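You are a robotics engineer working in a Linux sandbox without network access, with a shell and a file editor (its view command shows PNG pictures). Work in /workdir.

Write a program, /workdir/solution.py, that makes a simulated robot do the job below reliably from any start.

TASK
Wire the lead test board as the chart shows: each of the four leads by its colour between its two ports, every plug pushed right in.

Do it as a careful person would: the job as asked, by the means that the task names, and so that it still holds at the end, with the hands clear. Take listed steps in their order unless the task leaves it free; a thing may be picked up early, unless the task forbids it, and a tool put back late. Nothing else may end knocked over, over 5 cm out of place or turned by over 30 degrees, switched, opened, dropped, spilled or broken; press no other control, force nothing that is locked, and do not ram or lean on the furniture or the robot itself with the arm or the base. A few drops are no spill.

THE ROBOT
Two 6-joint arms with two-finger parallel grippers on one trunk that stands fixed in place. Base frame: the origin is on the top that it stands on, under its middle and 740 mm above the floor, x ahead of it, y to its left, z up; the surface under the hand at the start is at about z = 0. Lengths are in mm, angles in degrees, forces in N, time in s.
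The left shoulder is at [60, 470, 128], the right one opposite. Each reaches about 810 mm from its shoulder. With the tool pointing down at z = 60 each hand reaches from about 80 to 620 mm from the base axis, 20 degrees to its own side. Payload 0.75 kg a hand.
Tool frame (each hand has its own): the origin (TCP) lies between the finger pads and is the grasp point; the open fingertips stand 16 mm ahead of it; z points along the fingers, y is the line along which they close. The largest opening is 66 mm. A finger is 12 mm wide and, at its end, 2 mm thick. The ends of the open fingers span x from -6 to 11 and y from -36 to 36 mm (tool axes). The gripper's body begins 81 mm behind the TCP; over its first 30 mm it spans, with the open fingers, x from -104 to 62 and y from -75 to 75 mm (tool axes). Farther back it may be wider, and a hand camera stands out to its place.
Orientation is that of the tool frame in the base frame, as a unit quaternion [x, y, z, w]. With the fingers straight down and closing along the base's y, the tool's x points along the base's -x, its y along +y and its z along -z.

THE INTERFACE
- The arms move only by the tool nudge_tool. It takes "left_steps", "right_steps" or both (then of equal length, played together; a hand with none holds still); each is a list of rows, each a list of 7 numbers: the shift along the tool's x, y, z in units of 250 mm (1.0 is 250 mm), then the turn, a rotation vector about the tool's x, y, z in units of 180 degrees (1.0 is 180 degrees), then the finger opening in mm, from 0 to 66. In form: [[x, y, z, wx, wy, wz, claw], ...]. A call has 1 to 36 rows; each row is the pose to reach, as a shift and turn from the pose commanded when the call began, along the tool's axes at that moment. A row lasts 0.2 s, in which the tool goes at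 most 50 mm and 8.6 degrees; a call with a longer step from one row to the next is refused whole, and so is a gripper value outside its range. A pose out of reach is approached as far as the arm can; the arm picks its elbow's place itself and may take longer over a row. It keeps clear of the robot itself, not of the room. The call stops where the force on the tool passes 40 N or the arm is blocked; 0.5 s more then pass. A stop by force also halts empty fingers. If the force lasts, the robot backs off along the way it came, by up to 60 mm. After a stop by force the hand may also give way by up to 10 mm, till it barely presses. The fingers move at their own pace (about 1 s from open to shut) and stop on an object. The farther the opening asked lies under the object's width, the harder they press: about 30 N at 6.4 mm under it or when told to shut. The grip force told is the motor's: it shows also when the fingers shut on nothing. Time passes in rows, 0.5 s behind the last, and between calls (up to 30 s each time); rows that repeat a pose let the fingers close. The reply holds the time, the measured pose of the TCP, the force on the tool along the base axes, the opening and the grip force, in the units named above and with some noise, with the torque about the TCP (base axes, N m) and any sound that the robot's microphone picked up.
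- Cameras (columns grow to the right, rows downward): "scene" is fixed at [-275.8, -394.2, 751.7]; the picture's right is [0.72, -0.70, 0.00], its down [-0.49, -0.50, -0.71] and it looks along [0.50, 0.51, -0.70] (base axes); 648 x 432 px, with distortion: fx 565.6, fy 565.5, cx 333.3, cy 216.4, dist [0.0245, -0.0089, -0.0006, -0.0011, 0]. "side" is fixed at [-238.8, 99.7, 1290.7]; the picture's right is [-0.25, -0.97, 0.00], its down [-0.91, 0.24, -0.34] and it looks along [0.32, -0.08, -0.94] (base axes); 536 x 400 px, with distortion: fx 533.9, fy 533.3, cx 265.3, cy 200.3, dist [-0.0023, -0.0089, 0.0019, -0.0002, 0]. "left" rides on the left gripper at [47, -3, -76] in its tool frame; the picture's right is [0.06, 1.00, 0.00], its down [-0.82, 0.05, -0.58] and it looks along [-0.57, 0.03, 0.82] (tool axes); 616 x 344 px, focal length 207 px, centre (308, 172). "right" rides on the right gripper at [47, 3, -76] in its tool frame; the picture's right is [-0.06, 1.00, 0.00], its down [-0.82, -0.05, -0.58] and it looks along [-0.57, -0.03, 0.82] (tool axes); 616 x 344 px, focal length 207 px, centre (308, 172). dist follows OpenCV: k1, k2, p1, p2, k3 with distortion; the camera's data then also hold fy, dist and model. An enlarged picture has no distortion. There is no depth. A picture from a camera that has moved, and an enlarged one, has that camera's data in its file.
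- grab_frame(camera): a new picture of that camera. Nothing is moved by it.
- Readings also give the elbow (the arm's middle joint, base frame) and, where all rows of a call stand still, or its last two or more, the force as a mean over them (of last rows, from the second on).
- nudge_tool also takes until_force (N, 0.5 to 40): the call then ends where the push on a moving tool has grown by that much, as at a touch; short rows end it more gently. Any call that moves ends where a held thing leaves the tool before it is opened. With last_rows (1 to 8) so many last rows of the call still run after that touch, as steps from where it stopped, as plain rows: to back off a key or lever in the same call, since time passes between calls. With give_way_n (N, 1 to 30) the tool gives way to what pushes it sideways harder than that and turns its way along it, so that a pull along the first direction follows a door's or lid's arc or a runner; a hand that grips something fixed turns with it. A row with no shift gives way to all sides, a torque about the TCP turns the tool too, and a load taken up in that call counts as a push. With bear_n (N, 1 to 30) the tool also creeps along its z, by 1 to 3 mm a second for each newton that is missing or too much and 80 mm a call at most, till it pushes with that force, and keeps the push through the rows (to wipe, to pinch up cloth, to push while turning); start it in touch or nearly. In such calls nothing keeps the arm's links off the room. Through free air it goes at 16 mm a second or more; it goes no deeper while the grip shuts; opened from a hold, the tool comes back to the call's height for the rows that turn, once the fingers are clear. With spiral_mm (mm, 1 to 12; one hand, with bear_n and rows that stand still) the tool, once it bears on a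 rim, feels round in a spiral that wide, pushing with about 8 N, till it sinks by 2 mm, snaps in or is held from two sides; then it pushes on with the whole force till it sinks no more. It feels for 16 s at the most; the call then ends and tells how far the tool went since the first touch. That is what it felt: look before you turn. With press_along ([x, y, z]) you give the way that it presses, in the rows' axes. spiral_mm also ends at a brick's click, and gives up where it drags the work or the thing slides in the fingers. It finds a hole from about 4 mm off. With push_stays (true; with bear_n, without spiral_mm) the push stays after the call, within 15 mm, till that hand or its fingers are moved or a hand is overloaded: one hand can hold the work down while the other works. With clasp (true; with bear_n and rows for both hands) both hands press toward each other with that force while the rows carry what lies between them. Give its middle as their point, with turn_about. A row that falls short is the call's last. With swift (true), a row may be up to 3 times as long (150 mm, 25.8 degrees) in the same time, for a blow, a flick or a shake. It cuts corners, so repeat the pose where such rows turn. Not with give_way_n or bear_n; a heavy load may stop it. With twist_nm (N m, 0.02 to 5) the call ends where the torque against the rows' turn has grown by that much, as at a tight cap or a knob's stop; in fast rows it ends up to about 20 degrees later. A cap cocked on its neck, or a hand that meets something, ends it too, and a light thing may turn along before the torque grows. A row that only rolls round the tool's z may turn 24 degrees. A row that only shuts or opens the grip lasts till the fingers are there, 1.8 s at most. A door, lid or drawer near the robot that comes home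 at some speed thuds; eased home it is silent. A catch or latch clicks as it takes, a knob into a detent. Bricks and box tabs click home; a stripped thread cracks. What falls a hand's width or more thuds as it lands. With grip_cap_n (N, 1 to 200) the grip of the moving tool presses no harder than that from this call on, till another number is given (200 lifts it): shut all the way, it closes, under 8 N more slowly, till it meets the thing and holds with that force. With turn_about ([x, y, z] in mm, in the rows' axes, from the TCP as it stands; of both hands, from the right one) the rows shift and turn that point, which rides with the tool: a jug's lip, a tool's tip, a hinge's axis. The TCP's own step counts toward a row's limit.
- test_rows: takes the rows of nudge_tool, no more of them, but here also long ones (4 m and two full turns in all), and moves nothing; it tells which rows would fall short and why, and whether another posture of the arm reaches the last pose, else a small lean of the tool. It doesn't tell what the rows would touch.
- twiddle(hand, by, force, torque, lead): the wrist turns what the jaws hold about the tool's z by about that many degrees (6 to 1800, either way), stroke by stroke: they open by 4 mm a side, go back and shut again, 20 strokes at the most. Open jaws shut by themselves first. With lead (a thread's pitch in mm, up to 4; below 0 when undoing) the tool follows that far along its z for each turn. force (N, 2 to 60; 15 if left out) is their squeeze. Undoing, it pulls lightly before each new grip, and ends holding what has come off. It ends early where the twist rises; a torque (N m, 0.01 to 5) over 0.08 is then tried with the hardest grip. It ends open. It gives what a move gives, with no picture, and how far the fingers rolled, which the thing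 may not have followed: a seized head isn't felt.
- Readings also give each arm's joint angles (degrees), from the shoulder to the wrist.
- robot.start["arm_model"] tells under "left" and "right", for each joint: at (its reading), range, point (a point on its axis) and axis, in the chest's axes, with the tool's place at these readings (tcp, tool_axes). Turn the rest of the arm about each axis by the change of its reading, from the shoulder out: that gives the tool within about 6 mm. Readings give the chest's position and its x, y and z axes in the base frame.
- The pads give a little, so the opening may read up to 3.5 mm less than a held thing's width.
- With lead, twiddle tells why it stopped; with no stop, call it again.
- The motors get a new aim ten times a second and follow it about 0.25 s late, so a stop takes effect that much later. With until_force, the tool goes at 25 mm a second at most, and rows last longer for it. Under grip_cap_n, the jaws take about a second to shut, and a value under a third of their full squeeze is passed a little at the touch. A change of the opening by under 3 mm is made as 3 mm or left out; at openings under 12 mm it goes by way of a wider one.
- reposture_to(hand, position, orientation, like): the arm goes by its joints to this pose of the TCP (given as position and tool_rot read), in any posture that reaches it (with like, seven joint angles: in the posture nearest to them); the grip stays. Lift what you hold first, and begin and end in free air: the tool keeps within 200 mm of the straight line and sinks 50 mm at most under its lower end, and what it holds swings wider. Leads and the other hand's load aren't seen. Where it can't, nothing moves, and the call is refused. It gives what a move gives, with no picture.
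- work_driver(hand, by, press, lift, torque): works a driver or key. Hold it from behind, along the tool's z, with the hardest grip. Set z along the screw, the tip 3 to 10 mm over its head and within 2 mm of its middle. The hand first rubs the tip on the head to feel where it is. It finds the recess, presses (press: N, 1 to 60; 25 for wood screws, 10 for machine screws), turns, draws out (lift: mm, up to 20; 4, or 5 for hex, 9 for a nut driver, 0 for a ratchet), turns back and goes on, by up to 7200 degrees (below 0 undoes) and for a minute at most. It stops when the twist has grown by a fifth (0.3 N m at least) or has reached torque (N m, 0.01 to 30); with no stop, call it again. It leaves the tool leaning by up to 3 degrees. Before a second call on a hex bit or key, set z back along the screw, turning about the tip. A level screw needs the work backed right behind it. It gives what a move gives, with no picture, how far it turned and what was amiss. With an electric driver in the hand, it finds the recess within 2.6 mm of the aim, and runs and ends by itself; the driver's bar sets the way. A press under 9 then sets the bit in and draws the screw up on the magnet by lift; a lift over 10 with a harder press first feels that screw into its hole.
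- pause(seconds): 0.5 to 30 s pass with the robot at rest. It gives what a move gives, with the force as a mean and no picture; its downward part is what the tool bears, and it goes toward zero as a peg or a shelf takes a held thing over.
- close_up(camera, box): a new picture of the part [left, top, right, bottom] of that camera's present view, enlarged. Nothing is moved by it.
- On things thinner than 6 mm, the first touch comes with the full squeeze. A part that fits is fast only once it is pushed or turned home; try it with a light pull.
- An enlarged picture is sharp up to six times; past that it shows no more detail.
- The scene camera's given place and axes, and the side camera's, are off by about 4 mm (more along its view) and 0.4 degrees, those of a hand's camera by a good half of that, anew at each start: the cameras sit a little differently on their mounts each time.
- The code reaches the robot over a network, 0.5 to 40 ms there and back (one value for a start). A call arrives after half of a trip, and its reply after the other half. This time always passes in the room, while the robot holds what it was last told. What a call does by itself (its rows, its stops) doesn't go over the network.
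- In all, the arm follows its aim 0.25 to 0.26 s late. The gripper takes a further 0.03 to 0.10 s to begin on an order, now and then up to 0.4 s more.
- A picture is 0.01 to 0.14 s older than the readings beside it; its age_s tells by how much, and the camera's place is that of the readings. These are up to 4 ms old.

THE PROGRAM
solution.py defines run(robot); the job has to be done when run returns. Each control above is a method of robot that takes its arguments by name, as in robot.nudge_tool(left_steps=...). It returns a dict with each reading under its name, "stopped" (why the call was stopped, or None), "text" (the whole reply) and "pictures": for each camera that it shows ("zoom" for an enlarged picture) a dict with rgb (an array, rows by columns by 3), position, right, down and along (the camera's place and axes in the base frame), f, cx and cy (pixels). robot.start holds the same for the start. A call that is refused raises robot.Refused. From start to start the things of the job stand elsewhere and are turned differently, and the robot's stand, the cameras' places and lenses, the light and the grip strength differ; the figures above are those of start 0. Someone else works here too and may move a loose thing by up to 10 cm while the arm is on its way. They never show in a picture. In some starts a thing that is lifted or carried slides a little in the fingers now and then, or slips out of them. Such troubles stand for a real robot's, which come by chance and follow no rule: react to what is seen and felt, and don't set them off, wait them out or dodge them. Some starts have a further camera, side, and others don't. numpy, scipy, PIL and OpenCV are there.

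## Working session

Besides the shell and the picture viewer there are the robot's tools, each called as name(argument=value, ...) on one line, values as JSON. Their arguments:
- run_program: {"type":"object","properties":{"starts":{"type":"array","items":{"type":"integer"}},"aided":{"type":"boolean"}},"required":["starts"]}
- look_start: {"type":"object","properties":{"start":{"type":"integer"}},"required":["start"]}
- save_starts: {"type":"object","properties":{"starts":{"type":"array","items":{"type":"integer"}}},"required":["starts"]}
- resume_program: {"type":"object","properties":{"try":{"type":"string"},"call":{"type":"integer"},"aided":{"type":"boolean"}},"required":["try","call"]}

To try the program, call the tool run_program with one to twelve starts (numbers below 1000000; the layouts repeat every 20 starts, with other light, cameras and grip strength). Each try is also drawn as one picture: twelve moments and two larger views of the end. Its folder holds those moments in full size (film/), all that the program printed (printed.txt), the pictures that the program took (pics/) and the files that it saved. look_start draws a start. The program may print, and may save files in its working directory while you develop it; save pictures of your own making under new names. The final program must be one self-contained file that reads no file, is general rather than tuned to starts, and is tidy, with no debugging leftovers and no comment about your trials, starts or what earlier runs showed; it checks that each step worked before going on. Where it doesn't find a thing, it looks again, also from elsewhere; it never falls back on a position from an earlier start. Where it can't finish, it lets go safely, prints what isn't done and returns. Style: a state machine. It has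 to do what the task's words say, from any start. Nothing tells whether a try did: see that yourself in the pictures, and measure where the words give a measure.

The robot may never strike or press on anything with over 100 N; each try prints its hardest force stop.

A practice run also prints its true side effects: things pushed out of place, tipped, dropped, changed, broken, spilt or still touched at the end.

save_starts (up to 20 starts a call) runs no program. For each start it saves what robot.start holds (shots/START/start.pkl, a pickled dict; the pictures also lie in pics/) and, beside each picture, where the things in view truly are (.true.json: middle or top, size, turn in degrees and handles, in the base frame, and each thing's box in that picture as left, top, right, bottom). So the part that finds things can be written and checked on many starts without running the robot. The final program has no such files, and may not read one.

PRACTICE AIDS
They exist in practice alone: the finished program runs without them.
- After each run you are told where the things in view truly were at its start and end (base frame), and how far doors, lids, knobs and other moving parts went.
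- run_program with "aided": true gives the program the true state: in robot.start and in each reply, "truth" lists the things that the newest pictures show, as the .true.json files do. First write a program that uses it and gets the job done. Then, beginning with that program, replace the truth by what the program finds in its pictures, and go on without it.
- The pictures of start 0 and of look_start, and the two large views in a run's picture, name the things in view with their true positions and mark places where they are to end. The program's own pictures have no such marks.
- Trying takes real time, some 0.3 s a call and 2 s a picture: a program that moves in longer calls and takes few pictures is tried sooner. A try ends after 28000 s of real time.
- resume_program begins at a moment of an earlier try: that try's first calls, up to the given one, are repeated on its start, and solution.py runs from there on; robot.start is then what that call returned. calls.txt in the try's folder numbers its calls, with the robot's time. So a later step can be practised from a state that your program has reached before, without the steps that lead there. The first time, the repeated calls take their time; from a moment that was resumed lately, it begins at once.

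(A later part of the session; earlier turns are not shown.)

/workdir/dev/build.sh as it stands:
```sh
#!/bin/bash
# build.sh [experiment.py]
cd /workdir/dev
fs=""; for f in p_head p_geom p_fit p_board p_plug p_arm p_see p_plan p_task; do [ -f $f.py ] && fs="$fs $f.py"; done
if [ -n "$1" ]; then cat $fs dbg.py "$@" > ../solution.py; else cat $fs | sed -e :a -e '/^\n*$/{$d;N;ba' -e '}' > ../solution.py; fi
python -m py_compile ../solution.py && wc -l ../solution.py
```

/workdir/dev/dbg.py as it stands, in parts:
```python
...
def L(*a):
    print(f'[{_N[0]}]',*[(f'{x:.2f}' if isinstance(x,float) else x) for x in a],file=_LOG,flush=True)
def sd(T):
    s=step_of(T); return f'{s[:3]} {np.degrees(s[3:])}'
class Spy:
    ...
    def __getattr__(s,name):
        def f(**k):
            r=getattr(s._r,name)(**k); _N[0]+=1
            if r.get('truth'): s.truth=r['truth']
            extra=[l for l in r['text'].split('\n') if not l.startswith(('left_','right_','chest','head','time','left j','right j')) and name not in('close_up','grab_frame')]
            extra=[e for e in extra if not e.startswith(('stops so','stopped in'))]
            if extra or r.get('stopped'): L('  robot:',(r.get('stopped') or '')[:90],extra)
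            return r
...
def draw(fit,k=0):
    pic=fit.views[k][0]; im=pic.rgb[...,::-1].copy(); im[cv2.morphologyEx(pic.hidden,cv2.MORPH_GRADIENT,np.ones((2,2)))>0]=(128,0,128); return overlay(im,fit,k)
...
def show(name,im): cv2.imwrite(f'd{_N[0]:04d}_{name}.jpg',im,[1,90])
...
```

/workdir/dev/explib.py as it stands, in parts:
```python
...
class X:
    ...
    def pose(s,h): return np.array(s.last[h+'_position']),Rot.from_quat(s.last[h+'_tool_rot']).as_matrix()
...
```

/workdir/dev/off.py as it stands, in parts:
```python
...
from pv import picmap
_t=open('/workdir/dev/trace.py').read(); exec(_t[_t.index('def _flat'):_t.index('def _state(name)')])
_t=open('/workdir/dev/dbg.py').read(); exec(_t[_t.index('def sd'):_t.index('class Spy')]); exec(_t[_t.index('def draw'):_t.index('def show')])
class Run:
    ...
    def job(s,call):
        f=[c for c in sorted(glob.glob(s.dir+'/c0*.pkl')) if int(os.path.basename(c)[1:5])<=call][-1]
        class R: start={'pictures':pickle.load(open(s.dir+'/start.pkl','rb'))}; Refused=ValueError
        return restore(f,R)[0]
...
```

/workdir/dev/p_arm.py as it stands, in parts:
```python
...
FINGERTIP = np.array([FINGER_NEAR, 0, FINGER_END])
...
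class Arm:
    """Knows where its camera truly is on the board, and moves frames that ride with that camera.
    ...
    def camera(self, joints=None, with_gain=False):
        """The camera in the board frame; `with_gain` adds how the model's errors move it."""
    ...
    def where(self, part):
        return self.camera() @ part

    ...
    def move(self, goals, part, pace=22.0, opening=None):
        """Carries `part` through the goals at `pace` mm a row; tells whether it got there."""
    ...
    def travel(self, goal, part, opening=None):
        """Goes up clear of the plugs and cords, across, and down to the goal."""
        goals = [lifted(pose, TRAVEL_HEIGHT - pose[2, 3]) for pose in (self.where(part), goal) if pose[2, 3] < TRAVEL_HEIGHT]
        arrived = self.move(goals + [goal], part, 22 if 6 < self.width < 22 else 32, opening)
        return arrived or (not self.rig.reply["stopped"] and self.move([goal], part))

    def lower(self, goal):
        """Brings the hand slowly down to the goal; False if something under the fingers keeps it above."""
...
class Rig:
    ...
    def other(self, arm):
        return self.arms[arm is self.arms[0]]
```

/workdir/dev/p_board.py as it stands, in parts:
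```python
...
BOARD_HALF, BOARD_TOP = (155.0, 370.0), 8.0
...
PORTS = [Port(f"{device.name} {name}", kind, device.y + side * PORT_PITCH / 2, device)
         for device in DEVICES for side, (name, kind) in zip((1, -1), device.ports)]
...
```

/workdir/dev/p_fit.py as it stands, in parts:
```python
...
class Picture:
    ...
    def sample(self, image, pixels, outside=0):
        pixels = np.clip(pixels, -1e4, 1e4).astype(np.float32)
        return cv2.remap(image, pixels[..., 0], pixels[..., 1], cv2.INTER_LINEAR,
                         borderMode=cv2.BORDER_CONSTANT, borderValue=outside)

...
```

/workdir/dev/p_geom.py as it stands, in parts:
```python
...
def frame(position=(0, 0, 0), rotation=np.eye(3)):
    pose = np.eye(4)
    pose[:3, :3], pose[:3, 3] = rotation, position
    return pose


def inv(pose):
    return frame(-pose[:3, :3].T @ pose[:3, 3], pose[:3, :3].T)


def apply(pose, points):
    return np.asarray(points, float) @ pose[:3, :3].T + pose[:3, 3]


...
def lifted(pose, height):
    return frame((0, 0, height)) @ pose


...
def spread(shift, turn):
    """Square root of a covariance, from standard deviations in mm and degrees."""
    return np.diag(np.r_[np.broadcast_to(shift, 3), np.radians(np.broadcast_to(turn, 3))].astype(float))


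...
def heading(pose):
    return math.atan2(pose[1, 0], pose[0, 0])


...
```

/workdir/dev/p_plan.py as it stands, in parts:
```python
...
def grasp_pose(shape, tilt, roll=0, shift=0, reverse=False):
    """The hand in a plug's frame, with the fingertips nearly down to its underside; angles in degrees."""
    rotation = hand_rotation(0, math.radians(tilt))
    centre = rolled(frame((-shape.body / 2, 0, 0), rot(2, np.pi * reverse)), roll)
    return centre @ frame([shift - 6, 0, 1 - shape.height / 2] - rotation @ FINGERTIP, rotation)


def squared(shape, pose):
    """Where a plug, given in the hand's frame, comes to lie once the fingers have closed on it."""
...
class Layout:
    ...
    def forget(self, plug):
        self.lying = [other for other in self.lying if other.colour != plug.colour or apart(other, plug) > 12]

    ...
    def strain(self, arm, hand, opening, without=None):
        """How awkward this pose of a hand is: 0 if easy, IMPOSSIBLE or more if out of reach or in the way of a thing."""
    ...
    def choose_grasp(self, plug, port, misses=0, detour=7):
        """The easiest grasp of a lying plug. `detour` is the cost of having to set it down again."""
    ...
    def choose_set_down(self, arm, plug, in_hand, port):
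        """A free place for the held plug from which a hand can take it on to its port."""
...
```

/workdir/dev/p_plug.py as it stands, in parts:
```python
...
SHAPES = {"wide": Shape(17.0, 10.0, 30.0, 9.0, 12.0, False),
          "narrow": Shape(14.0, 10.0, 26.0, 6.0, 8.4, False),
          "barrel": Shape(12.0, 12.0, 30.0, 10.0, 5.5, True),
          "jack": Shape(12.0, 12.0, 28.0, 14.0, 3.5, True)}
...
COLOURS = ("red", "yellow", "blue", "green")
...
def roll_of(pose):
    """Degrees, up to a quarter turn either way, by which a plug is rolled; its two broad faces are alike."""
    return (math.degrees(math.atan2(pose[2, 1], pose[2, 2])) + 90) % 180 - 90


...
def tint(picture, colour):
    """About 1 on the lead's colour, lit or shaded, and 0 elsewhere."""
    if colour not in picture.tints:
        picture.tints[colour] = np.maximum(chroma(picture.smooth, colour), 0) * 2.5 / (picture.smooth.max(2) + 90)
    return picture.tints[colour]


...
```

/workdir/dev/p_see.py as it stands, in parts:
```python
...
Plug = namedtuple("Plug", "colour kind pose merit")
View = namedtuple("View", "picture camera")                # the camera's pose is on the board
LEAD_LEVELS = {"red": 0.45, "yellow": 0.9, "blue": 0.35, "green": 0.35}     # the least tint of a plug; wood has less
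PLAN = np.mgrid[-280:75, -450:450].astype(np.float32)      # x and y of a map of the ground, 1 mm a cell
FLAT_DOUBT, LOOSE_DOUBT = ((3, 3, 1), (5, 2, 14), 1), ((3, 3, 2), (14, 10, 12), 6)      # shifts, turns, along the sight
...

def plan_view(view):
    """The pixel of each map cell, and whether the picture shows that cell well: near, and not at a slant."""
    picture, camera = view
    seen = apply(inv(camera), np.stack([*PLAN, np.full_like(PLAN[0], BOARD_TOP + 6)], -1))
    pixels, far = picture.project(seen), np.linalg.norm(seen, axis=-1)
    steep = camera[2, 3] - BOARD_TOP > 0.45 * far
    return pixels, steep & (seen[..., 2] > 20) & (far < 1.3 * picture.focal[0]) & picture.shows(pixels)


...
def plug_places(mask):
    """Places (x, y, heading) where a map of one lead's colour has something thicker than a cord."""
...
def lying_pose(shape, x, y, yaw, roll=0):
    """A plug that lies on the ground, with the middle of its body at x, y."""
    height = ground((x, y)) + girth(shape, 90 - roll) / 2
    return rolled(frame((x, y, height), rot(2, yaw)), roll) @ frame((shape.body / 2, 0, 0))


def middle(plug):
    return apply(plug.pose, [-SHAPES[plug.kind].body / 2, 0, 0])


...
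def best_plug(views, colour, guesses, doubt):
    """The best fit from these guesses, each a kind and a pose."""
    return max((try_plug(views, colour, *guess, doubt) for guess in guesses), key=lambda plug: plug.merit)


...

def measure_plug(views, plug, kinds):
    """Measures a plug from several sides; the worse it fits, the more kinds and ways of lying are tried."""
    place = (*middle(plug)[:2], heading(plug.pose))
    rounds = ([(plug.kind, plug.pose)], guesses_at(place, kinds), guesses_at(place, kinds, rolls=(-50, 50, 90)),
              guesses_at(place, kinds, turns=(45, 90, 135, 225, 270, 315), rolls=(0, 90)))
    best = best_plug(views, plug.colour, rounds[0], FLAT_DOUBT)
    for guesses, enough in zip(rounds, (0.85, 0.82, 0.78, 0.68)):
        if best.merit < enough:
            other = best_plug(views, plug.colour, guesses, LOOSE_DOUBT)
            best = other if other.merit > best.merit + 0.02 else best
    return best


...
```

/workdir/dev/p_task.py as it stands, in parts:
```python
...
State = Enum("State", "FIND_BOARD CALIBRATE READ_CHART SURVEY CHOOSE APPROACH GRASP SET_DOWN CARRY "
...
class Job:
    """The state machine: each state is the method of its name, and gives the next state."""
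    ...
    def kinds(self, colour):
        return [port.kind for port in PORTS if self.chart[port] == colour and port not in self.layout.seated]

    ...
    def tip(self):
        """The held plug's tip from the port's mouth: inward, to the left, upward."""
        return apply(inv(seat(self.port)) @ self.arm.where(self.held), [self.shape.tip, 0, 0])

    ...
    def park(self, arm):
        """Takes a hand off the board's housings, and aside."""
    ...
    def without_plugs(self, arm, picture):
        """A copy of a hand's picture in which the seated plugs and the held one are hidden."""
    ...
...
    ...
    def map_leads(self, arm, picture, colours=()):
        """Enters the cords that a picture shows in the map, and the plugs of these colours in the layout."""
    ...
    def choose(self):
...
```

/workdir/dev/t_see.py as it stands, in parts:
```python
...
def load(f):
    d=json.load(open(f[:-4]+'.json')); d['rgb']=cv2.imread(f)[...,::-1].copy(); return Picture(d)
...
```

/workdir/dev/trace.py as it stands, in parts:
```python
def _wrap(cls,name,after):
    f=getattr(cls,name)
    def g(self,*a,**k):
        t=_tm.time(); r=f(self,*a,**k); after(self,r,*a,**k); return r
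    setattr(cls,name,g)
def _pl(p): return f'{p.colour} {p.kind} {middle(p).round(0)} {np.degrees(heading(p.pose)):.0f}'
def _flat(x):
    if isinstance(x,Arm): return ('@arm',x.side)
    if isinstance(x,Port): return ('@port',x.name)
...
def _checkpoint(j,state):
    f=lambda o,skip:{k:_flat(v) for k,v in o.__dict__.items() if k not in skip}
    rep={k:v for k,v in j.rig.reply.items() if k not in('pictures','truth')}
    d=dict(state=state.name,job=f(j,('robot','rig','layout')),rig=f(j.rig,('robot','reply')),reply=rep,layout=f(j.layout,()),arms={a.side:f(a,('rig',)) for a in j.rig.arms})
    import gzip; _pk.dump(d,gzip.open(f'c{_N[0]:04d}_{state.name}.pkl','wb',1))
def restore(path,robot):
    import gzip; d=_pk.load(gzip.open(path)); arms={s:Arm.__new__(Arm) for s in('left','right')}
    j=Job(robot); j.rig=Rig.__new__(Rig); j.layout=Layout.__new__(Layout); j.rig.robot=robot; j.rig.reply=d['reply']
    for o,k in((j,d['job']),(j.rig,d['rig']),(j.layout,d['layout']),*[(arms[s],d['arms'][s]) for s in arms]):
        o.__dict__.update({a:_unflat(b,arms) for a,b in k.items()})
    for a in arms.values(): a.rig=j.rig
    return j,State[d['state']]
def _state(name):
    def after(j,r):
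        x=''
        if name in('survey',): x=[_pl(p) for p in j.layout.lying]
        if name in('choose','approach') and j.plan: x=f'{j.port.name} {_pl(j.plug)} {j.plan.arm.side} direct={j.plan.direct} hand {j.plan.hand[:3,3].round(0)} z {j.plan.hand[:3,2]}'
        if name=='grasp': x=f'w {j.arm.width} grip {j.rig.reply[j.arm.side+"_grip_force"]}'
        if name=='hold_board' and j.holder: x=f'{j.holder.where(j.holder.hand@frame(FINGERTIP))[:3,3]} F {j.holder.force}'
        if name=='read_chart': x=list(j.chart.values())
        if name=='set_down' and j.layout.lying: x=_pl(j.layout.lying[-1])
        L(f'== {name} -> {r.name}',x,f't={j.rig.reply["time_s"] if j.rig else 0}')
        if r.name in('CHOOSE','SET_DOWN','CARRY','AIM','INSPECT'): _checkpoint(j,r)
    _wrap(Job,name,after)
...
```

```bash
            if cost < least:
                cost += 60 * self.cover(pose, np.arange(-shape.body - 16, shape.tip + 6, 2), range(-22, 23, 2), others)
            if cost < least:
                lift = lift_needed(pose @ inv(in_hand), arm.width + 10)
                pose = lifted(pose, lift)
                cost += 0.1 * lift ** 2 + self.strain(arm, pose @ inv(in_hand), arm.width + 14)
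            if cost < least:
                sprung = [lying_pose(shape, x, y, yaw - share * np.clip(turn, -1, 1)) for share in (0, 0.4)]
                cost += min(max(self.strain(taker, place @ usual, shape.width + 14) for place in sprung), 40)
            if cost < least:
                best, least = pose, cost
        return best

    def choose_hold(self, arm, port, working):
        """A place on top of a housing for the closed fingertips, near the port but clear of the working hand."""
        best, least = None, IMPOSSIBLE
        for device, share, yaw, tilt in itertools.product(DEVICES, (-1, -0.5, 0, 0.5, 1), (0, 20, 40, 55), (20, 30, 40)):
            y, pad = device.y + share * (device.width / 2 - 22), 2 * (device.name == "PHONE DOCK")
            tip = hand_pose(FACE_X + 23, y, device.top + 1.5 + pad, -arm.sign * yaw, tilt)
            hand, aside = tip @ frame(-FINGERTIP), arm.sign * (y - port.y)
            cost = 0.04 * aside + 0.02 * abs(yaw - 40) + 0.05 * tilt
            if aside > 165 and cost < least:
                cost += max(self.strain(arm, lifted(hand, height), 0) for height in (10, 35))
                gap = min(gap_between(hand_balls(frame(way) @ hand, 0), working) for way in ((0, 0, 0), (-70, 0, 35)))
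                cost += 0.2 * max(0, 50 - gap) + IMPOSSIBLE * (gap < 20)
                if cost < least:
                    best, least = tip, cost
        return best


E
cat > p_task.py <<'E'
# ---------------------------------------------------------------- the job

State = Enum("State", "FIND_BOARD CALIBRATE READ_CHART SURVEY CHOOSE APPROACH GRASP SET_DOWN CARRY "
                      "HOLD_BOARD AIM PUSH PUSH_HOME RELEASE CHECK_SEAT INSPECT FINISH DONE")
BOARD_HELD = (State.AIM, State.PUSH, State.PUSH_HOME, State.RELEASE)

# Poses (x, y, z, yaw, tilt) of the left hand on the board; the right hand's are their mirror images.
PARKED = (-70, 320, 150, 0, 20)
CALIBRATION_VIEWS = ((-70, 150, 150, 0, 20), (-50, 110, 90, -15, 20), (-40, 100, 80, -55, 25), (-20, 170, 70, 10, 20))
SURVEY_VIEWS = ((-105, 45, 165, 0, 3), (-15, 90, 140, -10, 0), (-105, 190, 165, 0, 3), (-15, 240, 140, 0, 0),
                (-190, 120, 165, -20, -5), (-50, 20, 120, -60, 5), (-105, 320, 165, 0, 3), (-190, 250, 165, 0, -5))
CHART_VIEW = (-90, 30, 190, -8, 45)

HOLD_READING = 21.0                         # N, with the joints' friction in it
ENTRY_FORCES, SEATING_FORCES, SHOULDER_FORCES = (6, 9, 12), (15, 17.5, 20, 22), (5, 10, 15, 19, 23, 27)
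SEATED_DEPTH, SNAPPED_DEPTH = -0.9, -1.8    # mm from the seat as pictures measure it: in general, and just after a snap
MOST_TRIES = {"search": 3, "approach": 16, "stroke": 45, "push home": 5, "hold": 3}
MOST_INSPECTIONS, MOST_ROUNDS = 5, 2


def view_pose(arm, view):
    x, y, z, yaw, tilt = view
    return hand_pose(x, arm.sign * y, z, arm.sign * yaw, tilt)


class Job:
    """The state machine: each state is the method of its name, and gives the next state."""

    def __init__(self, robot):
        self.robot = robot
        self.rig = self.layout = self.scene_board = None
        self.chart = {}                     # port: colour
        self.tries, self.given_up = Counter(), set()
        self.inspections = self.rounds = 0
        self.port = self.plug = self.plan = self.arm = None
        self.held = self.grasped = None     # the plug in the camera's frame: as last seen, and as it was taken
        self.holder = None                  # the arm that holds the board down
        self.last_place = None              # where the plug that is looked for last was
        self.standing = None                # the plug's pose from its seat, if it isn't right in

    def run(self, state=State.FIND_BOARD):
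        while state is not State.DONE:
            try:
                if self.holder and state not in BOARD_HELD:
                    self.park(self.holder)
                state = getattr(self, state.name.lower())()
            except (self.robot.Refused, np.linalg.LinAlgError) as error:
                print(f"{state.name} failed: {error}")
                state = State.DONE if state is State.FINISH else State.FINISH

    # -- helpers

    @property
    def shape(self):
        return SHAPES[self.port.kind]

    def open_ports(self):
        return [port for port in PORTS if port not in self.layout.seated | self.given_up]

    def kinds(self, colour):
        return [port.kind for port in PORTS if self.chart[port] == colour and port not in self.layout.seated]

    def plugs_for(self, port, least=0.0):
        """The best sightings of plugs that would do for this port, as many as there are such plugs."""
        colour = self.chart[port]
        plugs = [plug for plug in self.layout.lying if plug[:2] == (colour, port.kind) and plug.merit > least]
        return sorted(plugs, key=lambda plug: -plug.merit)[:self.kinds(colour).count(port.kind)]

    def count(self, what):
        self.tries[what, self.port] += 1
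        return self.tries[what, self.port]

    def may_try(self, what):
        """Counts a try at the present port, and gives the port up after too many."""
        if self.count(what) > MOST_TRIES[what]:
            self.given_up.add(self.port)
        return self.port not in self.given_up

    def plan_grasp(self, plug, port):
        return self.layout.choose_grasp(plug, port, self.tries["miss", port], 7 + 6 * self.tries["set down", port])

    def before_port(self, gap, aside=(0, 0)):
        """The plug with its tip this far before the port's mouth."""
        return frame((-gap - self.shape.tip, *aside)) @ seat(self.port)

    def tip(self):
        """The held plug's tip from the port's mouth: inward, to the left, upward."""
        return apply(inv(seat(self.port)) @ self.arm.where(self.held), [self.shape.tip, 0, 0])

    def holding(self):
        return self.held is not None and self.arm.width > 6

    def park(self, arm):
        """Takes a hand off the board's housings, and aside."""
        if arm is self.holder:
            self.holder = None
            arm.move([lifted(arm.where(arm.hand), 30)], arm.hand, pace=10)
            self.rig.loosen(1.5, 0.3)
            arm.move([frame((-70, 0, 10)) @ arm.where(arm.hand), view_pose(arm, PARKED)], arm.hand, 30, FULL_OPENING)
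        if distance(arm.where(arm.hand), view_pose(arm, PARKED)) > 30:
            arm.travel(view_pose(arm, PARKED), arm.hand, FULL_OPENING)

    def open_and_rise(self):
        arm, self.held = self.arm, None
        arm.grip(max(arm.width, self.shape.width) + 11)
        hand = arm.where(arm.hand)
        self.last_place = hand[:2, 3]
        arm.move([frame((-3, 0, 0)) @ hand @ frame((0, 0, -25)), frame((-15, 0, 50)) @ hand], arm.hand, pace=10)

    def back_out(self):
        """Draws the plug away from the port, to be set down and taken afresh."""
        self.arm.move([self.before_port(12), self.before_port(40)], self.held, pace=6)
        return State.SET_DOWN

    def lose_plug(self):
        self.open_and_rise()
        return State.CHOOSE

    # -- looking

    def fixed_picture(self, camera="scene"):
        return Picture(self.robot.grab_frame(camera=camera)["pictures"][camera])

    def without_plugs(self, arm, picture):
        """A copy of a hand's picture in which the seated plugs and the held one are hidden."""
        picture = copy.copy(picture)
        picture.hidden = picture.hidden.copy()
        for port in self.layout.seated:
            hide_plug(picture, SHAPES[port.kind], inv(arm.camera()) @ seat(port))
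        if arm is self.arm and self.held is not None:
            hide_plug(picture, self.shape, self.held)
        return picture

    def sight(self, arm, *close_ups):
        """Takes a picture and places the arm by the board in it. If the board has gone, the scene camera tells where."""
        pictures = [arm.picture(), *close_ups]
        if arm.see_board([self.without_plugs(arm, picture) for picture in pictures]) is False:
            board, fit = find_board(self.fixed_picture())
            step = step_of(inv(self.scene_board) @ board)
            if fit.support > 0.4 and np.linalg.norm(step * [1, 1, 0, 0, 0, 300]) > 8:
                self.rig.loosen(6, 1, step)
                self.scene_board = board
            if not arm.see_board([self.without_plugs(arm, picture) for picture in pictures]):
                return None
        self.map_leads(arm, pictures[0])
        return pictures[0]

    def map_leads(self, arm, picture, colours=()):
        """Enters the cords that a picture shows in the map, and the plugs of these colours in the layout."""
        view, layout = View(self.without_plugs(arm, picture), arm.camera()), self.layout
        pixels, shown = plan_view(view)
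        for colour in COLOURS:
            level = picture.sample(tint(picture, colour), pixels) * shown
            layout.cords[colour][shown] = level[shown] > (0.65 if colour == "yellow" else 0.35)
            if colour in colours and self.kinds(colour):
                for plug in layout.lying:
                    cell = cells_of(middle(plug))
                    if plug.colour == colour and middle(plug)[2] < 16 and shown[cell] and level[cell] < 0.25:
                        layout.forget(plug)
                for place in plug_places(level > LEAD_LEVELS[colour]):
                    layout.add(best_plug([view], colour, guesses_at(place, self.kinds(colour)), FLAT_DOUBT))

    def see_held(self, picture):
        """Measures the plug in the fingers, also if it has slid there."""
        fit, slid = (fit_plug([View(picture, np.eye(4))], self.plug.colour, self.shape, self.grasped,
                              body_spread(self.shape, self.grasped, *doubt))
                     for doubt in (((1.5, 0.6, 0.6), (2, 1.5, 1.5)), ((5, 0.8, 3), (6, 12, 2))))
        if slid.merit > fit.merit + 0.05 or (fit.surprise > 4 and slid.merit > fit.merit):
            fit, self.grasped = slid, slid.pose
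        if fit.support > 0.6:
            self.held = fit.pose
        return fit.support > 0.6

    def gauge(self):
        """Measures the held plug and the board from where the hand stands."""
        picture = self.arm.picture(apply(self.held, [-12, 0, 0]), 3.5)
        return self.see_held(picture) and self.sight(self.arm, picture) is not None

    def see_ports(self, arm, ports, rank=0):
        """Looks at a device; gives for each of these ports its plug's pose from the seat, or None if it has none."""
        device = ports[0].device
        views = [hand_pose(x, device.y + arm.sign * y, 95, -arm.sign * yaw, 15)
                 for x, y, yaw in ((-15, 0, 0), (-25, 45, 25), (-30, 90, 45))]
        views.sort(key=lambda view: self.layout.strain(arm, view, FULL_OPENING))
        arm.travel(views[rank], arm.hand, FULL_OPENING)
        picture = arm.picture(apply(inv(arm.camera()), (FACE_X - 15, device.y, PORT_Z)), 3.0)
        self.sight(arm, picture)
        found = {}
        for port in ports:
            best = None
            for out, shift, turn in ((0, 0.4, 2), (-3, 0.7, 5), (-7, 0.7, 8)):
                pose = frame((out, 0, 0)) @ seat(port)
                fit = fit_plug([View(picture, arm.camera())], self.chart[port], SHAPES[port.kind], pose,
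                               adjoint(pose) @ spread((2, shift, 0.7 * shift), (turn / 2, turn, turn)))
                best = fit if best is None or fit.merit > best.merit + 0.08 else best
                if best.merit > 0.8:
                    break
            found[port] = inv(seat(port)) @ best.pose if best.support > 0.55 else None
        return found

    # -- states: getting to know the place

    def find_board(self):
        cameras = [camera for camera in ("scene", "side") if camera in self.robot.start["pictures"]]
        for camera in 2 * cameras:
            board, fit = find_board(self.fixed_picture(camera))
            if fit.support > 0.4:
                self.rig, self.scene_board = Rig(self.robot, board), board
                self.layout = Layout(self.rig.arms)
                return State.CALIBRATE
        print("The test board wasn't found.")
        return State.FINISH

    def calibrate(self):
        for arm in self.rig.arms:
            fingers, sightings = arm.see_fingers(), 0
            for view in CALIBRATION_VIEWS:
                arm.move([lifted(view_pose(arm, view), 0 if sightings else 150 - view[2])], arm.hand)
                sightings += self.sight(arm) is not None
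                fingers = fingers or arm.see_fingers()
            self.park(arm)
            if not fingers or sightings < 2:
                print(f"The {arm.side} hand's camera doesn't make out its fingers and the board.")
                return State.FINISH
        return State.READ_CHART

    def chart_views(self):
        for camera in ("scene", "side"):
            if camera in self.robot.start["pictures"]:
                whole = Picture(self.robot.start["pictures"][camera])
                pixels = whole.project(apply(inv(whole.pose) @ self.scene_board, CHART_ZONE))
                box = np.clip([pixels.min(0), pixels.max(0)], 0, [whole.width, whole.height]).ravel().tolist()
                picture = Picture(self.robot.close_up(camera=camera, box=box)["pictures"]["zoom"])
                yield View(picture, inv(self.scene_board) @ picture.pose)
        for arm in self.rig.arms:
            self.park(self.rig.other(arm))
            arm.travel(view_pose(arm, CHART_VIEW), arm.hand)
            yield View(arm.picture(apply(inv(arm.camera()), CHART_ZONE.mean(0)), 2.2), arm.camera())

    def read_chart(self):
        for view in self.chart_views():
            colours = read_chart(*view)
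            if colours:
                self.chart = dict(zip(PORTS, colours))
                return State.SURVEY
        print("The chart couldn't be read.")
        return State.FINISH

    def survey(self):
        """Looks down on the board from one place after another: at first for all plugs, later for the missing one."""
        ports = [self.port] if self.port else PORTS
        stands = [(arm, view_pose(arm, view)) for view in SURVEY_VIEWS for arm in self.rig.arms]
        if self.last_place is not None:
            stands.sort(key=lambda stand: np.linalg.norm(apply(stand[1], [-20, 0, 140])[:2] - self.last_place))
        for looks, (arm, pose) in enumerate(stands):
            if self.layout.strain(arm, pose, FULL_OPENING) < IMPOSSIBLE:
                self.park(self.rig.other(arm))
                arm.travel(pose, arm.hand, FULL_OPENING)
                self.sight(arm)
                self.map_leads(arm, arm.picture(np.array([0, -0.3, 1]), 1.7), {self.chart[port] for port in ports})
                least = 0.65 if looks < 2 else 0.45
                if all(len(self.plugs_for(port, least)) > 0 for port in ports) or (looks >= 3 and not self.port):
                    break
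        return State.CHOOSE

    def lead_order(self, port):
        """A lead that is begun comes first, then those that stay on their side and lie near the devices."""
        if self.port and self.chart[port] == self.chart[self.port]:
            return -np.inf
        places = [(other, middle(plug)) for other in self.open_ports() if self.chart[other] == self.chart[port]
                  for plug in self.plugs_for(other)]
        crossings = sum(place[1] * other.y < 0 for other, place in places)
        return 20 * crossings - max([place[0] for _, place in places], default=BOARD_HALF[0])

    def choose(self):
        """Of a lead's plugs, those that need another grip are moved first, in an order that keeps cords off plugs."""
        if not self.open_ports():
            return State.INSPECT
        colour = self.chart[min(self.open_ports(), key=self.lead_order)]
        ports = [port for port in self.open_ports() if self.chart[port] == colour]
        options = [(port, plug, self.plan_grasp(plug, port)) for port in ports for plug in self.plugs_for(port)]
        for port in ports:
            if not any(option[0] is port and option[2] for option in options):
                self.port = port
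                for plug in self.plugs_for(port):
                    self.last_place = middle(plug)[:2]
                    self.layout.forget(plug)
                return State.SURVEY if self.may_try("search") else State.CHOOSE

        def order(option):
            port, plug, plan = option
            return plan.direct, -middle(plug)[0] if plan.direct else middle(plug)[0], -abs(port.y)

        self.port, self.plug, self.plan = min((option for option in options if option[2]), key=order)
        self.arm, self.last_place = self.plan.arm, middle(self.plug)[:2]
        return State.APPROACH if self.may_try("approach") else State.CHOOSE

    # -- states: taking a plug

    def approach(self):
        """Measures the plug from two places above it; if it lies otherwise than thought, the choice is made anew."""
        arm, plug, hand, layout = self.arm, self.plug, self.plan.hand, self.layout
        self.park(self.rig.other(arm))
        aside = [lifted(hand @ frame((0, 32 * side, 0)), 62) for side in (1, -1)]
        arm.travel(min(aside, key=lambda pose: layout.strain(arm, pose, 50)), arm.hand, 50)
        wide, views = self.sight(arm), []
        for stand in (None, lifted(hand, 32)):
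            if stand is not None:
                arm.move([stand], arm.hand, 14, self.plan.width + 24)
            picture = arm.picture(apply(inv(arm.camera()), middle(plug)), 3.2)
            views.append(View(self.without_plugs(arm, picture), arm.camera()))
            if not colour_near(views[-1], plug):
                break
        layout.forget(plug)
        seen = measure_plug(views, plug, self.kinds(plug.colour)) if len(views) == 2 else plug._replace(merit=0)
        if seen.merit < 0.55:
            layout.mistaken.append(plug._replace(merit=min(plug.merit, 0.6)))
            for picture in (views[-1].picture, wide if len(views) == 1 else None):
                if picture:
                    self.map_leads(arm, picture, [plug.colour])
            return State.CHOOSE
        self.map_leads(arm, views[-1].picture)
        layout.forget(seen)
        layout.lying.append(seen)
        plan = self.plan_grasp(seen, self.port) if seen.kind == plug.kind else None
        if plan and plan.arm is arm:
            change = step_of(inv(plan.hand) @ hand)
            if np.linalg.norm(change[:3]) < 16 and np.linalg.norm(change[3:]) < math.radians(30):
                self.plug, self.plan = seen, plan
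                return State.GRASP
        return State.CHOOSE

    def grasp(self):
        arm, shape, plan = self.arm, self.shape, self.plan
        opening = plan.width + GRASP_ROOMS[self.tries["miss", self.port] % 3]
        if arm.move([plan.hand @ frame((0, 0, -20))], arm.hand, 8, opening):
            down = arm.lower(plan.hand)
            in_hand = squared(shape, inv(arm.where(arm.hand)) @ self.plug.pose)
            arm.grip(0)
            if shape.height - 3 < arm.width < girth(shape, 30) + 1:
                self.held = self.grasped = arm.hand @ in_hand
                self.layout.forget(self.plug)
                if np.linalg.norm(self.tip()[1:]) < 4 and self.tip()[0] > -2:
                    return State.HOLD_BOARD
                arm.move([lifted(arm.where(self.held), 40)], self.held, pace=10)
                self.layout.cords[self.plug.colour][:] = False
                if plan.direct and down and -2.5 < arm.width - shape.width < 0.3:
                    return State.CARRY
                self.count("miss" if plan.direct else "detour")
                return State.SET_DOWN
        self.count("miss")
        self.open_and_rise()
        return State.CHOOSE

    def set_down(self):
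        """Lays the plug where a hand can take it afresh."""
        arm, shape = self.arm, self.shape
        if self.holding():
            self.gauge()
            plug = self.plug._replace(pose=arm.where(self.held))
            usual = inv(grasp_pose(shape, 20))
            places = (self.layout.choose_set_down(arm, plug, in_hand, self.port) for in_hand in (inv(arm.hand) @ self.held, usual))
            place = next(places)
            if place is None:
                self.held, place = arm.hand @ usual, next(places)
            if place is None:
                place = lying_pose(shape, min(middle(plug)[0], 0), middle(plug)[1], heading(plug.pose))
            arm.travel(lifted(place, 22), self.held)
        if self.holding():
            self.sight(arm)
            arm.move([lifted(place, 0.7)], self.held, pace=4)
        if not self.holding():
            return self.lose_plug()
        self.open_and_rise()
        self.layout.lying.append(self.plug._replace(pose=place, merit=0.7))
        self.count("set down")
        return State.CHOOSE

    # -- states: plugging in

    def carry(self):
        arm = self.arm
        if self.holding() and arm.travel(self.before_port(45), self.held) and self.sight(arm):
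            if arm.move([self.before_port(20)], self.held, pace=10) and self.holding():
                return State.HOLD_BOARD
        return State.SET_DOWN

    def hold_board(self):
        """The free hand presses its closed fingertips on a housing, so that the board doesn't slide."""
        arm, onward = self.rig.other(self.arm), State.PUSH_HOME if self.held is None else State.AIM
        tip = arm.hand @ frame(FINGERTIP)
        working = [seat(self.port) @ frame((-back, 0, 0)) @ grasp_pose(self.shape, 20) for back in (0, 40)]
        balls = [hand_balls(hand, 30) for hand in working + [self.arm.where(self.arm.hand)]]
        spot = self.layout.choose_hold(arm, self.port, [np.concatenate(part) for part in zip(*balls)])
        if spot is None:
            return onward
        arm.travel(frame((-70, 0, 35)) @ spot, tip, FULL_OPENING)
        self.sight(arm)
        self.holder = arm
        if arm.move([lifted(spot, 30), lifted(spot, 8)], tip, 10, opening=0):
            for depth in range(0, 9, 2):
                if not arm.press(lifted(spot, -depth), tip, np.array([0, 0, -11.0])) or arm.force[2] > HOLD_READING:
                    break
        self.rig.loosen(1, 0.2)
        return State.HOLD_BOARD if arm.force[2] < HOLD_READING - 6 and self.count("hold") < MOST_TRIES["hold"] else onward

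    def push_with(self, force):
        """Pushes the held plug along the port's axis with this force."""
        depth = min(self.tip()[0] + 1, self.shape.tip + 1)
        return self.arm.press(self.before_port(-depth), self.held, np.array([force, 0, 0.0]))

    def ease_off(self):
        self.arm.press(self.arm.where(self.held), self.held, np.zeros(3))

    def aim(self):
        """Touches the port lightly, stroke after stroke, till the tip gives way under a gentle push."""
        arm, aside = self.arm, np.zeros(2)
        for stroke in range(15):
            if not self.holding():
                return self.lose_plug()
            if not self.may_try("stroke"):
                break
            if stroke % 3 == 0:
                arm.move([self.before_port(7)], self.held, pace=5)
                if not self.gauge() or self.layout.strain_at_port(arm, self.port, inv(arm.hand) @ self.held) > IMPOSSIBLE:
                    break
            self.rig.snapped = False
            arm.move([self.before_port(12, aside)], self.held, pace=4)
            arm.press(self.before_port(-0.5, aside), self.held, np.array([3.0, 0, 0]))
            inward, *miss = self.tip()
            if np.hypot(*miss) < 1.6 or inward > 3:
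                depths = [self.push_with(force) and self.tip()[0] for force in ENTRY_FORCES]
                if depths[-1] - depths[0] > 1.1 or depths[-1] > 4 or self.rig.snapped:
                    return State.PUSH
                self.ease_off()
            aside = np.clip(aside - 0.4 * np.array(miss), -2, 2)
        return self.back_out()

    def push(self):
        """Pushes harder step by step till the plug has snapped in, or slides in the fingers."""
        for force in SEATING_FORCES:
            snapped = self.rig.snapped
            if self.tip()[0] > self.shape.tip + 3.5 or not self.push_with(force) or snapped:
                break
        self.ease_off()
        if self.rig.snapped or not self.holding():
            return State.RELEASE
        reckoned = self.tip()[0]
        if self.gauge() and self.tip()[0] > max(self.shape.tip - 4.5, 2.5):
            if self.tip()[0] > self.shape.tip - 1 or self.tip()[0] < reckoned - 2 or self.tries["jam", self.port]:
                return State.RELEASE
        return State.AIM if self.count("jam") % 3 else self.back_out()

    def push_home(self):
        """Takes a plug that stands out by its sleeve, and pushes on the back of its body."""
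        arm, shape = self.arm, self.shape
        hand = lifted(grasp_pose(shape, 20, shift=-shape.body / 2 - 5), -1.5)
        goal = seat(self.port) @ self.standing @ hand
        self.rig.snapped = False
        if arm.travel(goal @ frame((0, 0, -28)), arm.hand, 24) and self.sight(arm) and arm.lower(goal):
            self.held = arm.hand @ inv(arm.where(arm.hand)) @ seat(self.port) @ self.standing
            arm.grip(0)
            for force in SHOULDER_FORCES:
                snapped = self.rig.snapped
                if not 3 < arm.width < 8 or self.tip()[0] > shape.tip + 4.5 or not self.push_with(force) or snapped:
                    break
            self.ease_off()
        return State.RELEASE

    def release(self):
        self.open_and_rise()
        return State.CHECK_SEAT

    def check_seat(self):
        port, seated = self.port, self.layout.seated
        seated.add(port)
        for rank in (0, 1):
            self.standing = self.see_ports(self.arm, [port], rank)[port]
            if self.standing is not None and self.standing[0, 3] > (SNAPPED_DEPTH if self.rig.snapped else SEATED_DEPTH):
                return State.CHOOSE
        seated.remove(port)
        self.last_place = np.array([FACE_X - 40, port.y])
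        if self.standing is None or not self.may_try("push home"):
            return State.CHOOSE
        off = step_of(self.standing)
        if off[0] > -5 and np.linalg.norm(off[4:]) < math.radians(7) and self.tries["push home", port] % 3:
            return State.HOLD_BOARD
        self.layout.lying.append(Plug(self.chart[port], port.kind, seat(port) @ self.standing, 0.7))
        return State.CHOOSE

    # -- states: the end

    def inspect(self):
        """Looks at every plug once more, as a cord may have pulled at it since; then takes up what was given up."""
        self.inspections, self.rig.snapped = self.inspections + 1, False
        for device in DEVICES if self.inspections <= MOST_INSPECTIONS else ():
            ports = [port for port in self.layout.seated if port.device is device]
            if ports:
                self.arm = self.rig.arms[device.y < 0]
                self.park(self.rig.other(self.arm))
                for port, pose in self.see_ports(self.arm, ports).items():
                    if pose is None or pose[0, 3] <= SEATED_DEPTH:
                        self.port = port
                        return State.CHECK_SEAT
        self.rounds += 1
        if self.given_up and self.rounds < MOST_ROUNDS:
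            self.tries, self.given_up, self.layout.mistaken = Counter(), set(), []
            return State.CHOOSE
        return State.FINISH

    def finish(self):
        if self.holding():
            self.set_down()
        for arm in self.rig.arms if self.rig else ():
            self.park(arm)
        left = [port.name for port in PORTS if not self.layout or port not in self.layout.seated]
        print("Not done: " + ", ".join(left) if left else "All eight plugs are in as the chart shows.")
        return State.DONE


def run(robot):
    Job(robot).run()
E
python - <<'E'
s=open('/workdir/dev/p_arm.py').read()
s=s.replace("self.robot, self.reply, self.board, self.snaps = robot, robot.start, board, 0","self.robot, self.reply, self.board = robot, robot.start, board\n        self.snapped = False                            # a plug was heard to snap in")
s=s.replace('''self.reply, self.snaps = reply, self.snaps + ("snap" in reply["text"])''','''self.reply, self.snapped = reply, (self.snapped or "snap" in reply["text"]) and "pop" not in reply["text"]''')
open('/workdir/dev/p_arm.py','w').write(s)
s=open('/workdir/dev/p_see.py').read()
s=s.replace('''def fit_plug(views''','''def colour_near(view, plug):
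    """Whether the picture has a plug's worth of its colour round the place where it is thought to lie."""
    grid = middle(plug) + np.stack(np.meshgrid(range(-14, 15), range(-14, 15), [0]), -1)[:, :, 0]
    pixels = view.picture.project(apply(inv(view.camera), grid))
    coloured = view.picture.sample(tint(view.picture, plug.colour), pixels) > 0.8 * LEAD_LEVELS[plug.colour]
    return np.sum(coloured & view.picture.shows(pixels)) > 150


def fit_plug(views''')
open('/workdir/dev/p_see.py','w').write(s)
E
grep -n "pop" ../runs/016_start19/log.txt | head -3; python - <<'E'
import pickle
d=pickle.load(open('/workdir/shots/0/start.pkl','rb')); print(d['text'][:1500])
E
```

```text
114:[225]   robot:  ['heard: pop']
156:[290]   robot:  ['heard: pop']
time_s: 0.0
left_position: [319.0, 154.7, 245.2]
left_tool_rot: [-0.001, 1.0, 0.005, -0.004]
left_force: [-0.6, 0.1, -0.5]
left_ft_torque: [-0.02, -0.01, -0.01]
left_gripper_width: 66.0
left_grip_force: 0.1
left_joint angles: [50.6, 10.3, 0.0, 73.4, 0.1, 97.0, 50.6]
left_elbow: [131.1, 383.0, 412.0]
right_position: [325.2, -140.5, 245.8]
right_tool_rot: [-0.001, 1.0, -0.004, -0.004]
right_force: [0.0, -1.1, 0.2]
right_ft_torque: [0.03, -0.01, 0.02]
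right_gripper_width: 66.0
right_grip_force: 0.1
right_joint angles: [51.1, 13.5, 0.0, 68.9, 0.2, 98.2, 51.0]
right_elbow: [140.3, -370.9, 406.0]
chest position: [0.1, 0.0, 128.1]
chest axes: [[1.0, 0.0, 0.0], [0.0, 1.0, 0.0], [0.0, 0.0, 1.0]]
```

```bash
cd /workdir/dev; python - <<'E'
s=open('p_see.py').read()
a=s.index('def colour_near'); b=s.index('def fit_plug(views')
s=s[:a]+'''def place_near(view, plug):
    """The place of the patch of its colour that is nearest to where a plug is thought to lie; None if none is near."""
    pixels, shown = plan_view(view, middle(plug)[2])
    level = view.picture.sample(tint(view.picture, plug.colour), pixels) * shown
    places = {math.dist(place[:2], middle(plug)[:2]): place for place in plug_places(level > LEAD_LEVELS[plug.colour])}
    return places[min(places)] if places and min(places) < 25 else None


'''+s[b:]
s=s.replace("def plan_view(view):","def plan_view(view, height=BOARD_TOP + 6):").replace("np.full_like(PLAN[0], BOARD_TOP + 6)","np.full_like(PLAN[0], height)")
s=s.replace('''def measure_plug(views, plug, kinds):''','''def measure_plug(views, plug, place, kinds):''').replace('''    place = (*middle(plug)[:2], heading(plug.pose))
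    rounds''','''    rounds''')
s=s.replace('''    best = best_plug(views, plug.colour, rounds[0], FLAT_DOUBT)
''','''    best = best_plug(views, plug.colour, rounds[0], FLAT_DOUBT)
    if best.merit < 0.8:
        best = best_plug(views, plug.colour, rounds[0] + rounds[1], FLAT_DOUBT)
''')
open('p_see.py','w').write(s)
s=open('p_task.py').read()
a=s.index('    def approach(self):'); b=s.index('        self.map_leads(arm, views[-1].picture)\n        layout.forget(seen)')
s=s[:a]+'''    def close_view(self, point):
        picture = self.arm.picture(apply(inv(self.arm.camera()), point), 2.9)
        return View(self.without_plugs(self.arm, picture), self.arm.camera())

    def approach(self):
        """Measures the plug from two places above it; if it lies otherwise than thought, the choice is made anew."""
        arm, plug, hand, layout = self.arm, self.plug, self.plan.hand, self.layout
        self.park(self.rig.other(arm))
        aside = [lifted(hand @ frame((0, 32 * side, 0)), 62) for side in (1, -1)]
        arm.travel(min(aside, key=lambda pose: layout.strain(arm, pose, 50)), arm.hand, 50)
        wide, views = self.sight(arm), [self.close_view(middle(plug))]
        place, seen = place_near(views[0], plug), None
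        layout.forget(plug)
        if place:
            arm.move([lifted(hand, 32)], arm.hand, 14, self.plan.width + 24)
            views.append(self.close_view((*place[:2], middle(plug)[2])))
            seen = measure_plug(views, plug, place_near(views[1], plug) or place, self.kinds(plug.colour))
        if not seen or seen.merit < 0.58:
            layout.mistaken += [plug._replace(merit=min(plug.merit, 0.6))] if seen else []
            for picture in (views[-1].picture, None if seen else wide):
                if picture:
                    self.map_leads(arm, picture, [plug.colour])
            return State.CHOOSE
'''+s[b:]
open('p_task.py','w').write(s)

s=open('trace.py').read()
a=s.index('def _state(name):')
s=s[:a]+'''def _hp(h): return f'{h[:3,3].round(0)} z{h[:3,2]}'
def _state(name):
    def after(j,r):
        x=''
        if name in('survey',): x=[_pl(p) for p in j.layout.lying]
        if name=='choose' and r.name=='SURVEY': x=j.port.name
        if name in('choose','approach') and r.name in('APPROACH','GRASP'): x=f'{j.port.name} {_pl(j.plug)} {j.plan.arm.side} direct={j.plan.direct} {_hp(j.plan.hand)}'
        if name=='grasp': x=f'w {j.arm.width} grip {j.rig.reply[j.arm.side+"_grip_force"]}'
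        if name=='hold_board' and j.holder: x=f'{j.holder.where(j.holder.hand@frame(FINGERTIP))[:3,3]} F {j.holder.force}'
        if name=='read_chart': x=list(j.chart.values())
        if name=='set_down' and j.layout.lying: x=_pl(j.layout.lying[-1])
        L(f'== {name} -> {r.name}',x,f't={j.rig.reply["time_s"] if j.rig else 0}')
        if r.name in('CHOOSE','SET_DOWN','AIM','INSPECT') and j.rig: _checkpoint(j,r)
        if _N[0]>LIMIT: L('CALL LIMIT'); raise SystemExit
    _wrap(Job,name,after)
LIMIT=700
for _s in State:
    if _s is not State.DONE: _state(_s.name.lower())
_wrap(Job,'push_with',lambda j,r,F: L('    push',F,j.tip(),j.arm.force))
def _nom(j): return inv(grasp_pose(j.shape,20))
_wrap(Job,'see_held',lambda j,r,p: (L('    held',r,sd(inv(j.arm.hand@_nom(j))@j.held),_LAST[-2].merit,_LAST[-1].merit,_LAST[-2].surprise),show('held',draw(_LAST[-2]))))
_wrap(Job,'see_ports',lambda j,r,a,ps,*k: ([L('    port',p.name,T is not None and sd(T),_LAST[-1].merit) for p,T in r.items()],show('port',draw(_LAST[-1]))))
_wrap(Arm,'see_board',lambda a,r,ps: r or (L('    board',a.side,r),r is False and show('noboard',ps[0].rgb[...,::-1])))
_wrap(Arm,'move',lambda a,r,g,p,*x,**k: r or L('    move short',a.side,a.where(p)[:3,3]-g[-1][:3,3]))
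_wrap(Arm,'lower',lambda a,r,g: L('    lower',r,a.where(a.hand)[:3,3]-g[:3,3]))
_wrap(Rig,'loosen',lambda a,r,sh,*k: sh>2 and _N[0]>2 and L('    loosen',sh,k))
_LAST=[]; _fp=fit_plug
def fit_plug(*a):
    f=_fp(*a); _LAST.append(f); del _LAST[:-2]; return f
_mp=measure_plug
def measure_plug(views,plug,*a):
    r=_mp(views,plug,*a); L('    measured',_pl(r)); f=_fp(views[-1:],r.colour,SHAPES[r.kind],r.pose,spread(.01,.001)); show('seen',draw(f)); return r
_press=Arm.press
def _p2(a,g,p,F):
    r=_press(a,g,p,F)
    if F[0]==3: L('    touch',_J[0].tip())
    return r
Arm.press=_p2; _J=[]
def run(robot):
    try:
        if globals().get('RESUME'):
            j,st=restore(RESUME,Spy(robot)); _N[0]=int(RESUME.split('/')[-1][1:5]); _J.append(j)
            robot.start['pictures']={**_pk.load(open(RESUME.rsplit('/',1)[0]+'/start.pkl','rb'))}
        else: j,st=Job(Spy(robot)),State.FIND_BOARD; _J.append(j)
        _pk.dump(robot.start['pictures'],open('start.pkl','wb'))
        j.run(st)
    except SystemExit: print('call limit')
    L('cpu',_tm.process_time(),dict((k[0]+' '+k[1].name,v) for k,v in j.tries.items() if v>dict(stroke=6,approach=3).get(k[0],1)))
'''
s=s.replace("""def _pl(p): return f'{p.colour} {p.kind} {middle(p).round(0)} {np.degrees(heading(p.pose)):.0f}'""","""def _pl(p):
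    x,y,z=middle(p); pitch,roll=np.degrees(np.arcsin(p.pose[2,0])),roll_of(p.pose)
    return f'{p.colour} {p.kind} ({x:.0f},{y:.0f},{z:.0f}) {np.degrees(heading(p.pose)):.0f}'+(f' p{pitch:.0f} r{roll:.0f}' if abs(pitch)+abs(roll)>1 else '')+f' m{p.merit:.2f}'""")
open('trace.py','w').write(s)
s=open('dbg.py').read().replace("(r.get('stopped') or '')[:90]","(r.get('stopped') or '')[:140]")
open('dbg.py','w').write(s)
E
./build.sh trace.py
cat > t_plan.py <<'E'
exec(open('off.py').read())
r=Run('016')
for call in (29,93,523,586,232):
    j=r.job(call); j.layout.mistaken=[]; j.layout.cords={c:np.zeros(PLAN[0].shape,bool) for c in COLOURS}; j.port=None
    t=time.process_time(); st=j.choose(); 
    print(call,st,j.port.name,j.plug[:2],j.plan.arm.side,j.plan.direct,j.plan.hand[:3,3],j.plan.hand[:3,2],time.process_time()-t)
    if not j.plan.direct:
        t=time.process_time(); j.layout.forget(j.plug); j.arm.width=j.plan.width
        pl=j.layout.choose_set_down(j.arm,j.plug,squared(j.shape,inv(j.plan.hand)@j.plug.pose),j.port); print('   set down',middle(j.plug._replace(pose=pl)),np.degrees(heading(pl)),roll_of(pl),time.process_time()-t)
j=r.job(232); j.layout.cords={c:np.zeros(PLAN[0].shape,bool) for c in COLOURS}; j.port=PORTS[2]; j.layout.lying=[]
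for roll,z in ((10,0),(20,0),(35,0),(-48,2),(70,0),(90,0)):
    p=Plug('red','wide',lifted(lying_pose(SHAPES['wide'],34,111,np.radians(-48),roll),z),.9); g=j.layout.choose_grasp(p,j.port)
    ih=squared(j.shape,inv(g.hand)@p.pose); g.arm.width=g.width;t=time.process_time();  pl=j.layout.choose_set_down(g.arm,p,ih,j.port)
    print(roll,g.arm.side,g.direct,round(g.width,1),'hand roll',round(roll_of(g.hand)),'tip z',apply(g.hand,FINGERTIP)[2].round(1),'->',middle(p._replace(pose=pl)),round(np.degrees(heading(pl))),round(roll_of(pl)),round(roll_of(pl@inv(ih))),time.process_time()-t)
E
python t_plan.py
```

```text
1817 ../solution.py
29 State.APPROACH SPEAKER AUX ('green', 'jack') right True [ 10.   -73.13  26.84] [ 0.    0.34 -0.94] 0.415713589
93 State.APPROACH SPEAKER POWER ('blue', 'narrow') left False [ 5.75 72.27 28.33] [ 0.12 -0.34 -0.93] 0.10700270100000009
   set down [  0. -50.  13.] -75.0 0.0 0.15386566899999998
523 State.APPROACH POWER PACK OUT A ('red', 'wide') right False [-130.94  -75.12   26.51] [ 0.    0.24 -0.97] 0.22881477800000005
   set down [-120.    0.   13.] 45.0 0.0 0.0889867740000001
586 State.APPROACH POWER PACK OUT A ('red', 'wide') left True [-148.24  -66.83   25.77] [-0.09  0.05 -0.99] 0.05025150899999997
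232 State.APPROACH POWER PACK OUT B ('blue', 'wide') left True [39.8  35.4  26.84] [ 0.27  0.21 -0.94] 0.0035239609999999644
10 left True 17.3 hand roll -7 tip z 10.8 -> [ 0. 50. 13.] -45 0 2 0.046349587000000136
20 left True 17.6 hand roll -15 tip z 12.7 -> [ 0. 25. 13.] -45 0 3 0.05131905999999997
35 left False 18.1 hand roll -24 tip z 15.2 -> [ 0. 25. 13.] -45 0 6 0.05983972300000007
-48 left False 14.1 hand roll -24 tip z 15.3 -> [-40.    50.    22.67] -75 -20 -62 1.2086716439999998
70 left False 14.3 hand roll 0 tip z 13.2 -> [-60.    75.    22.72] 45 20 62 1.2245379010000006
90 left False 10.0 hand roll 0 tip z 12.5 -> [-60.    50.    19.74] -45 45 47 1.4184600459999999
```

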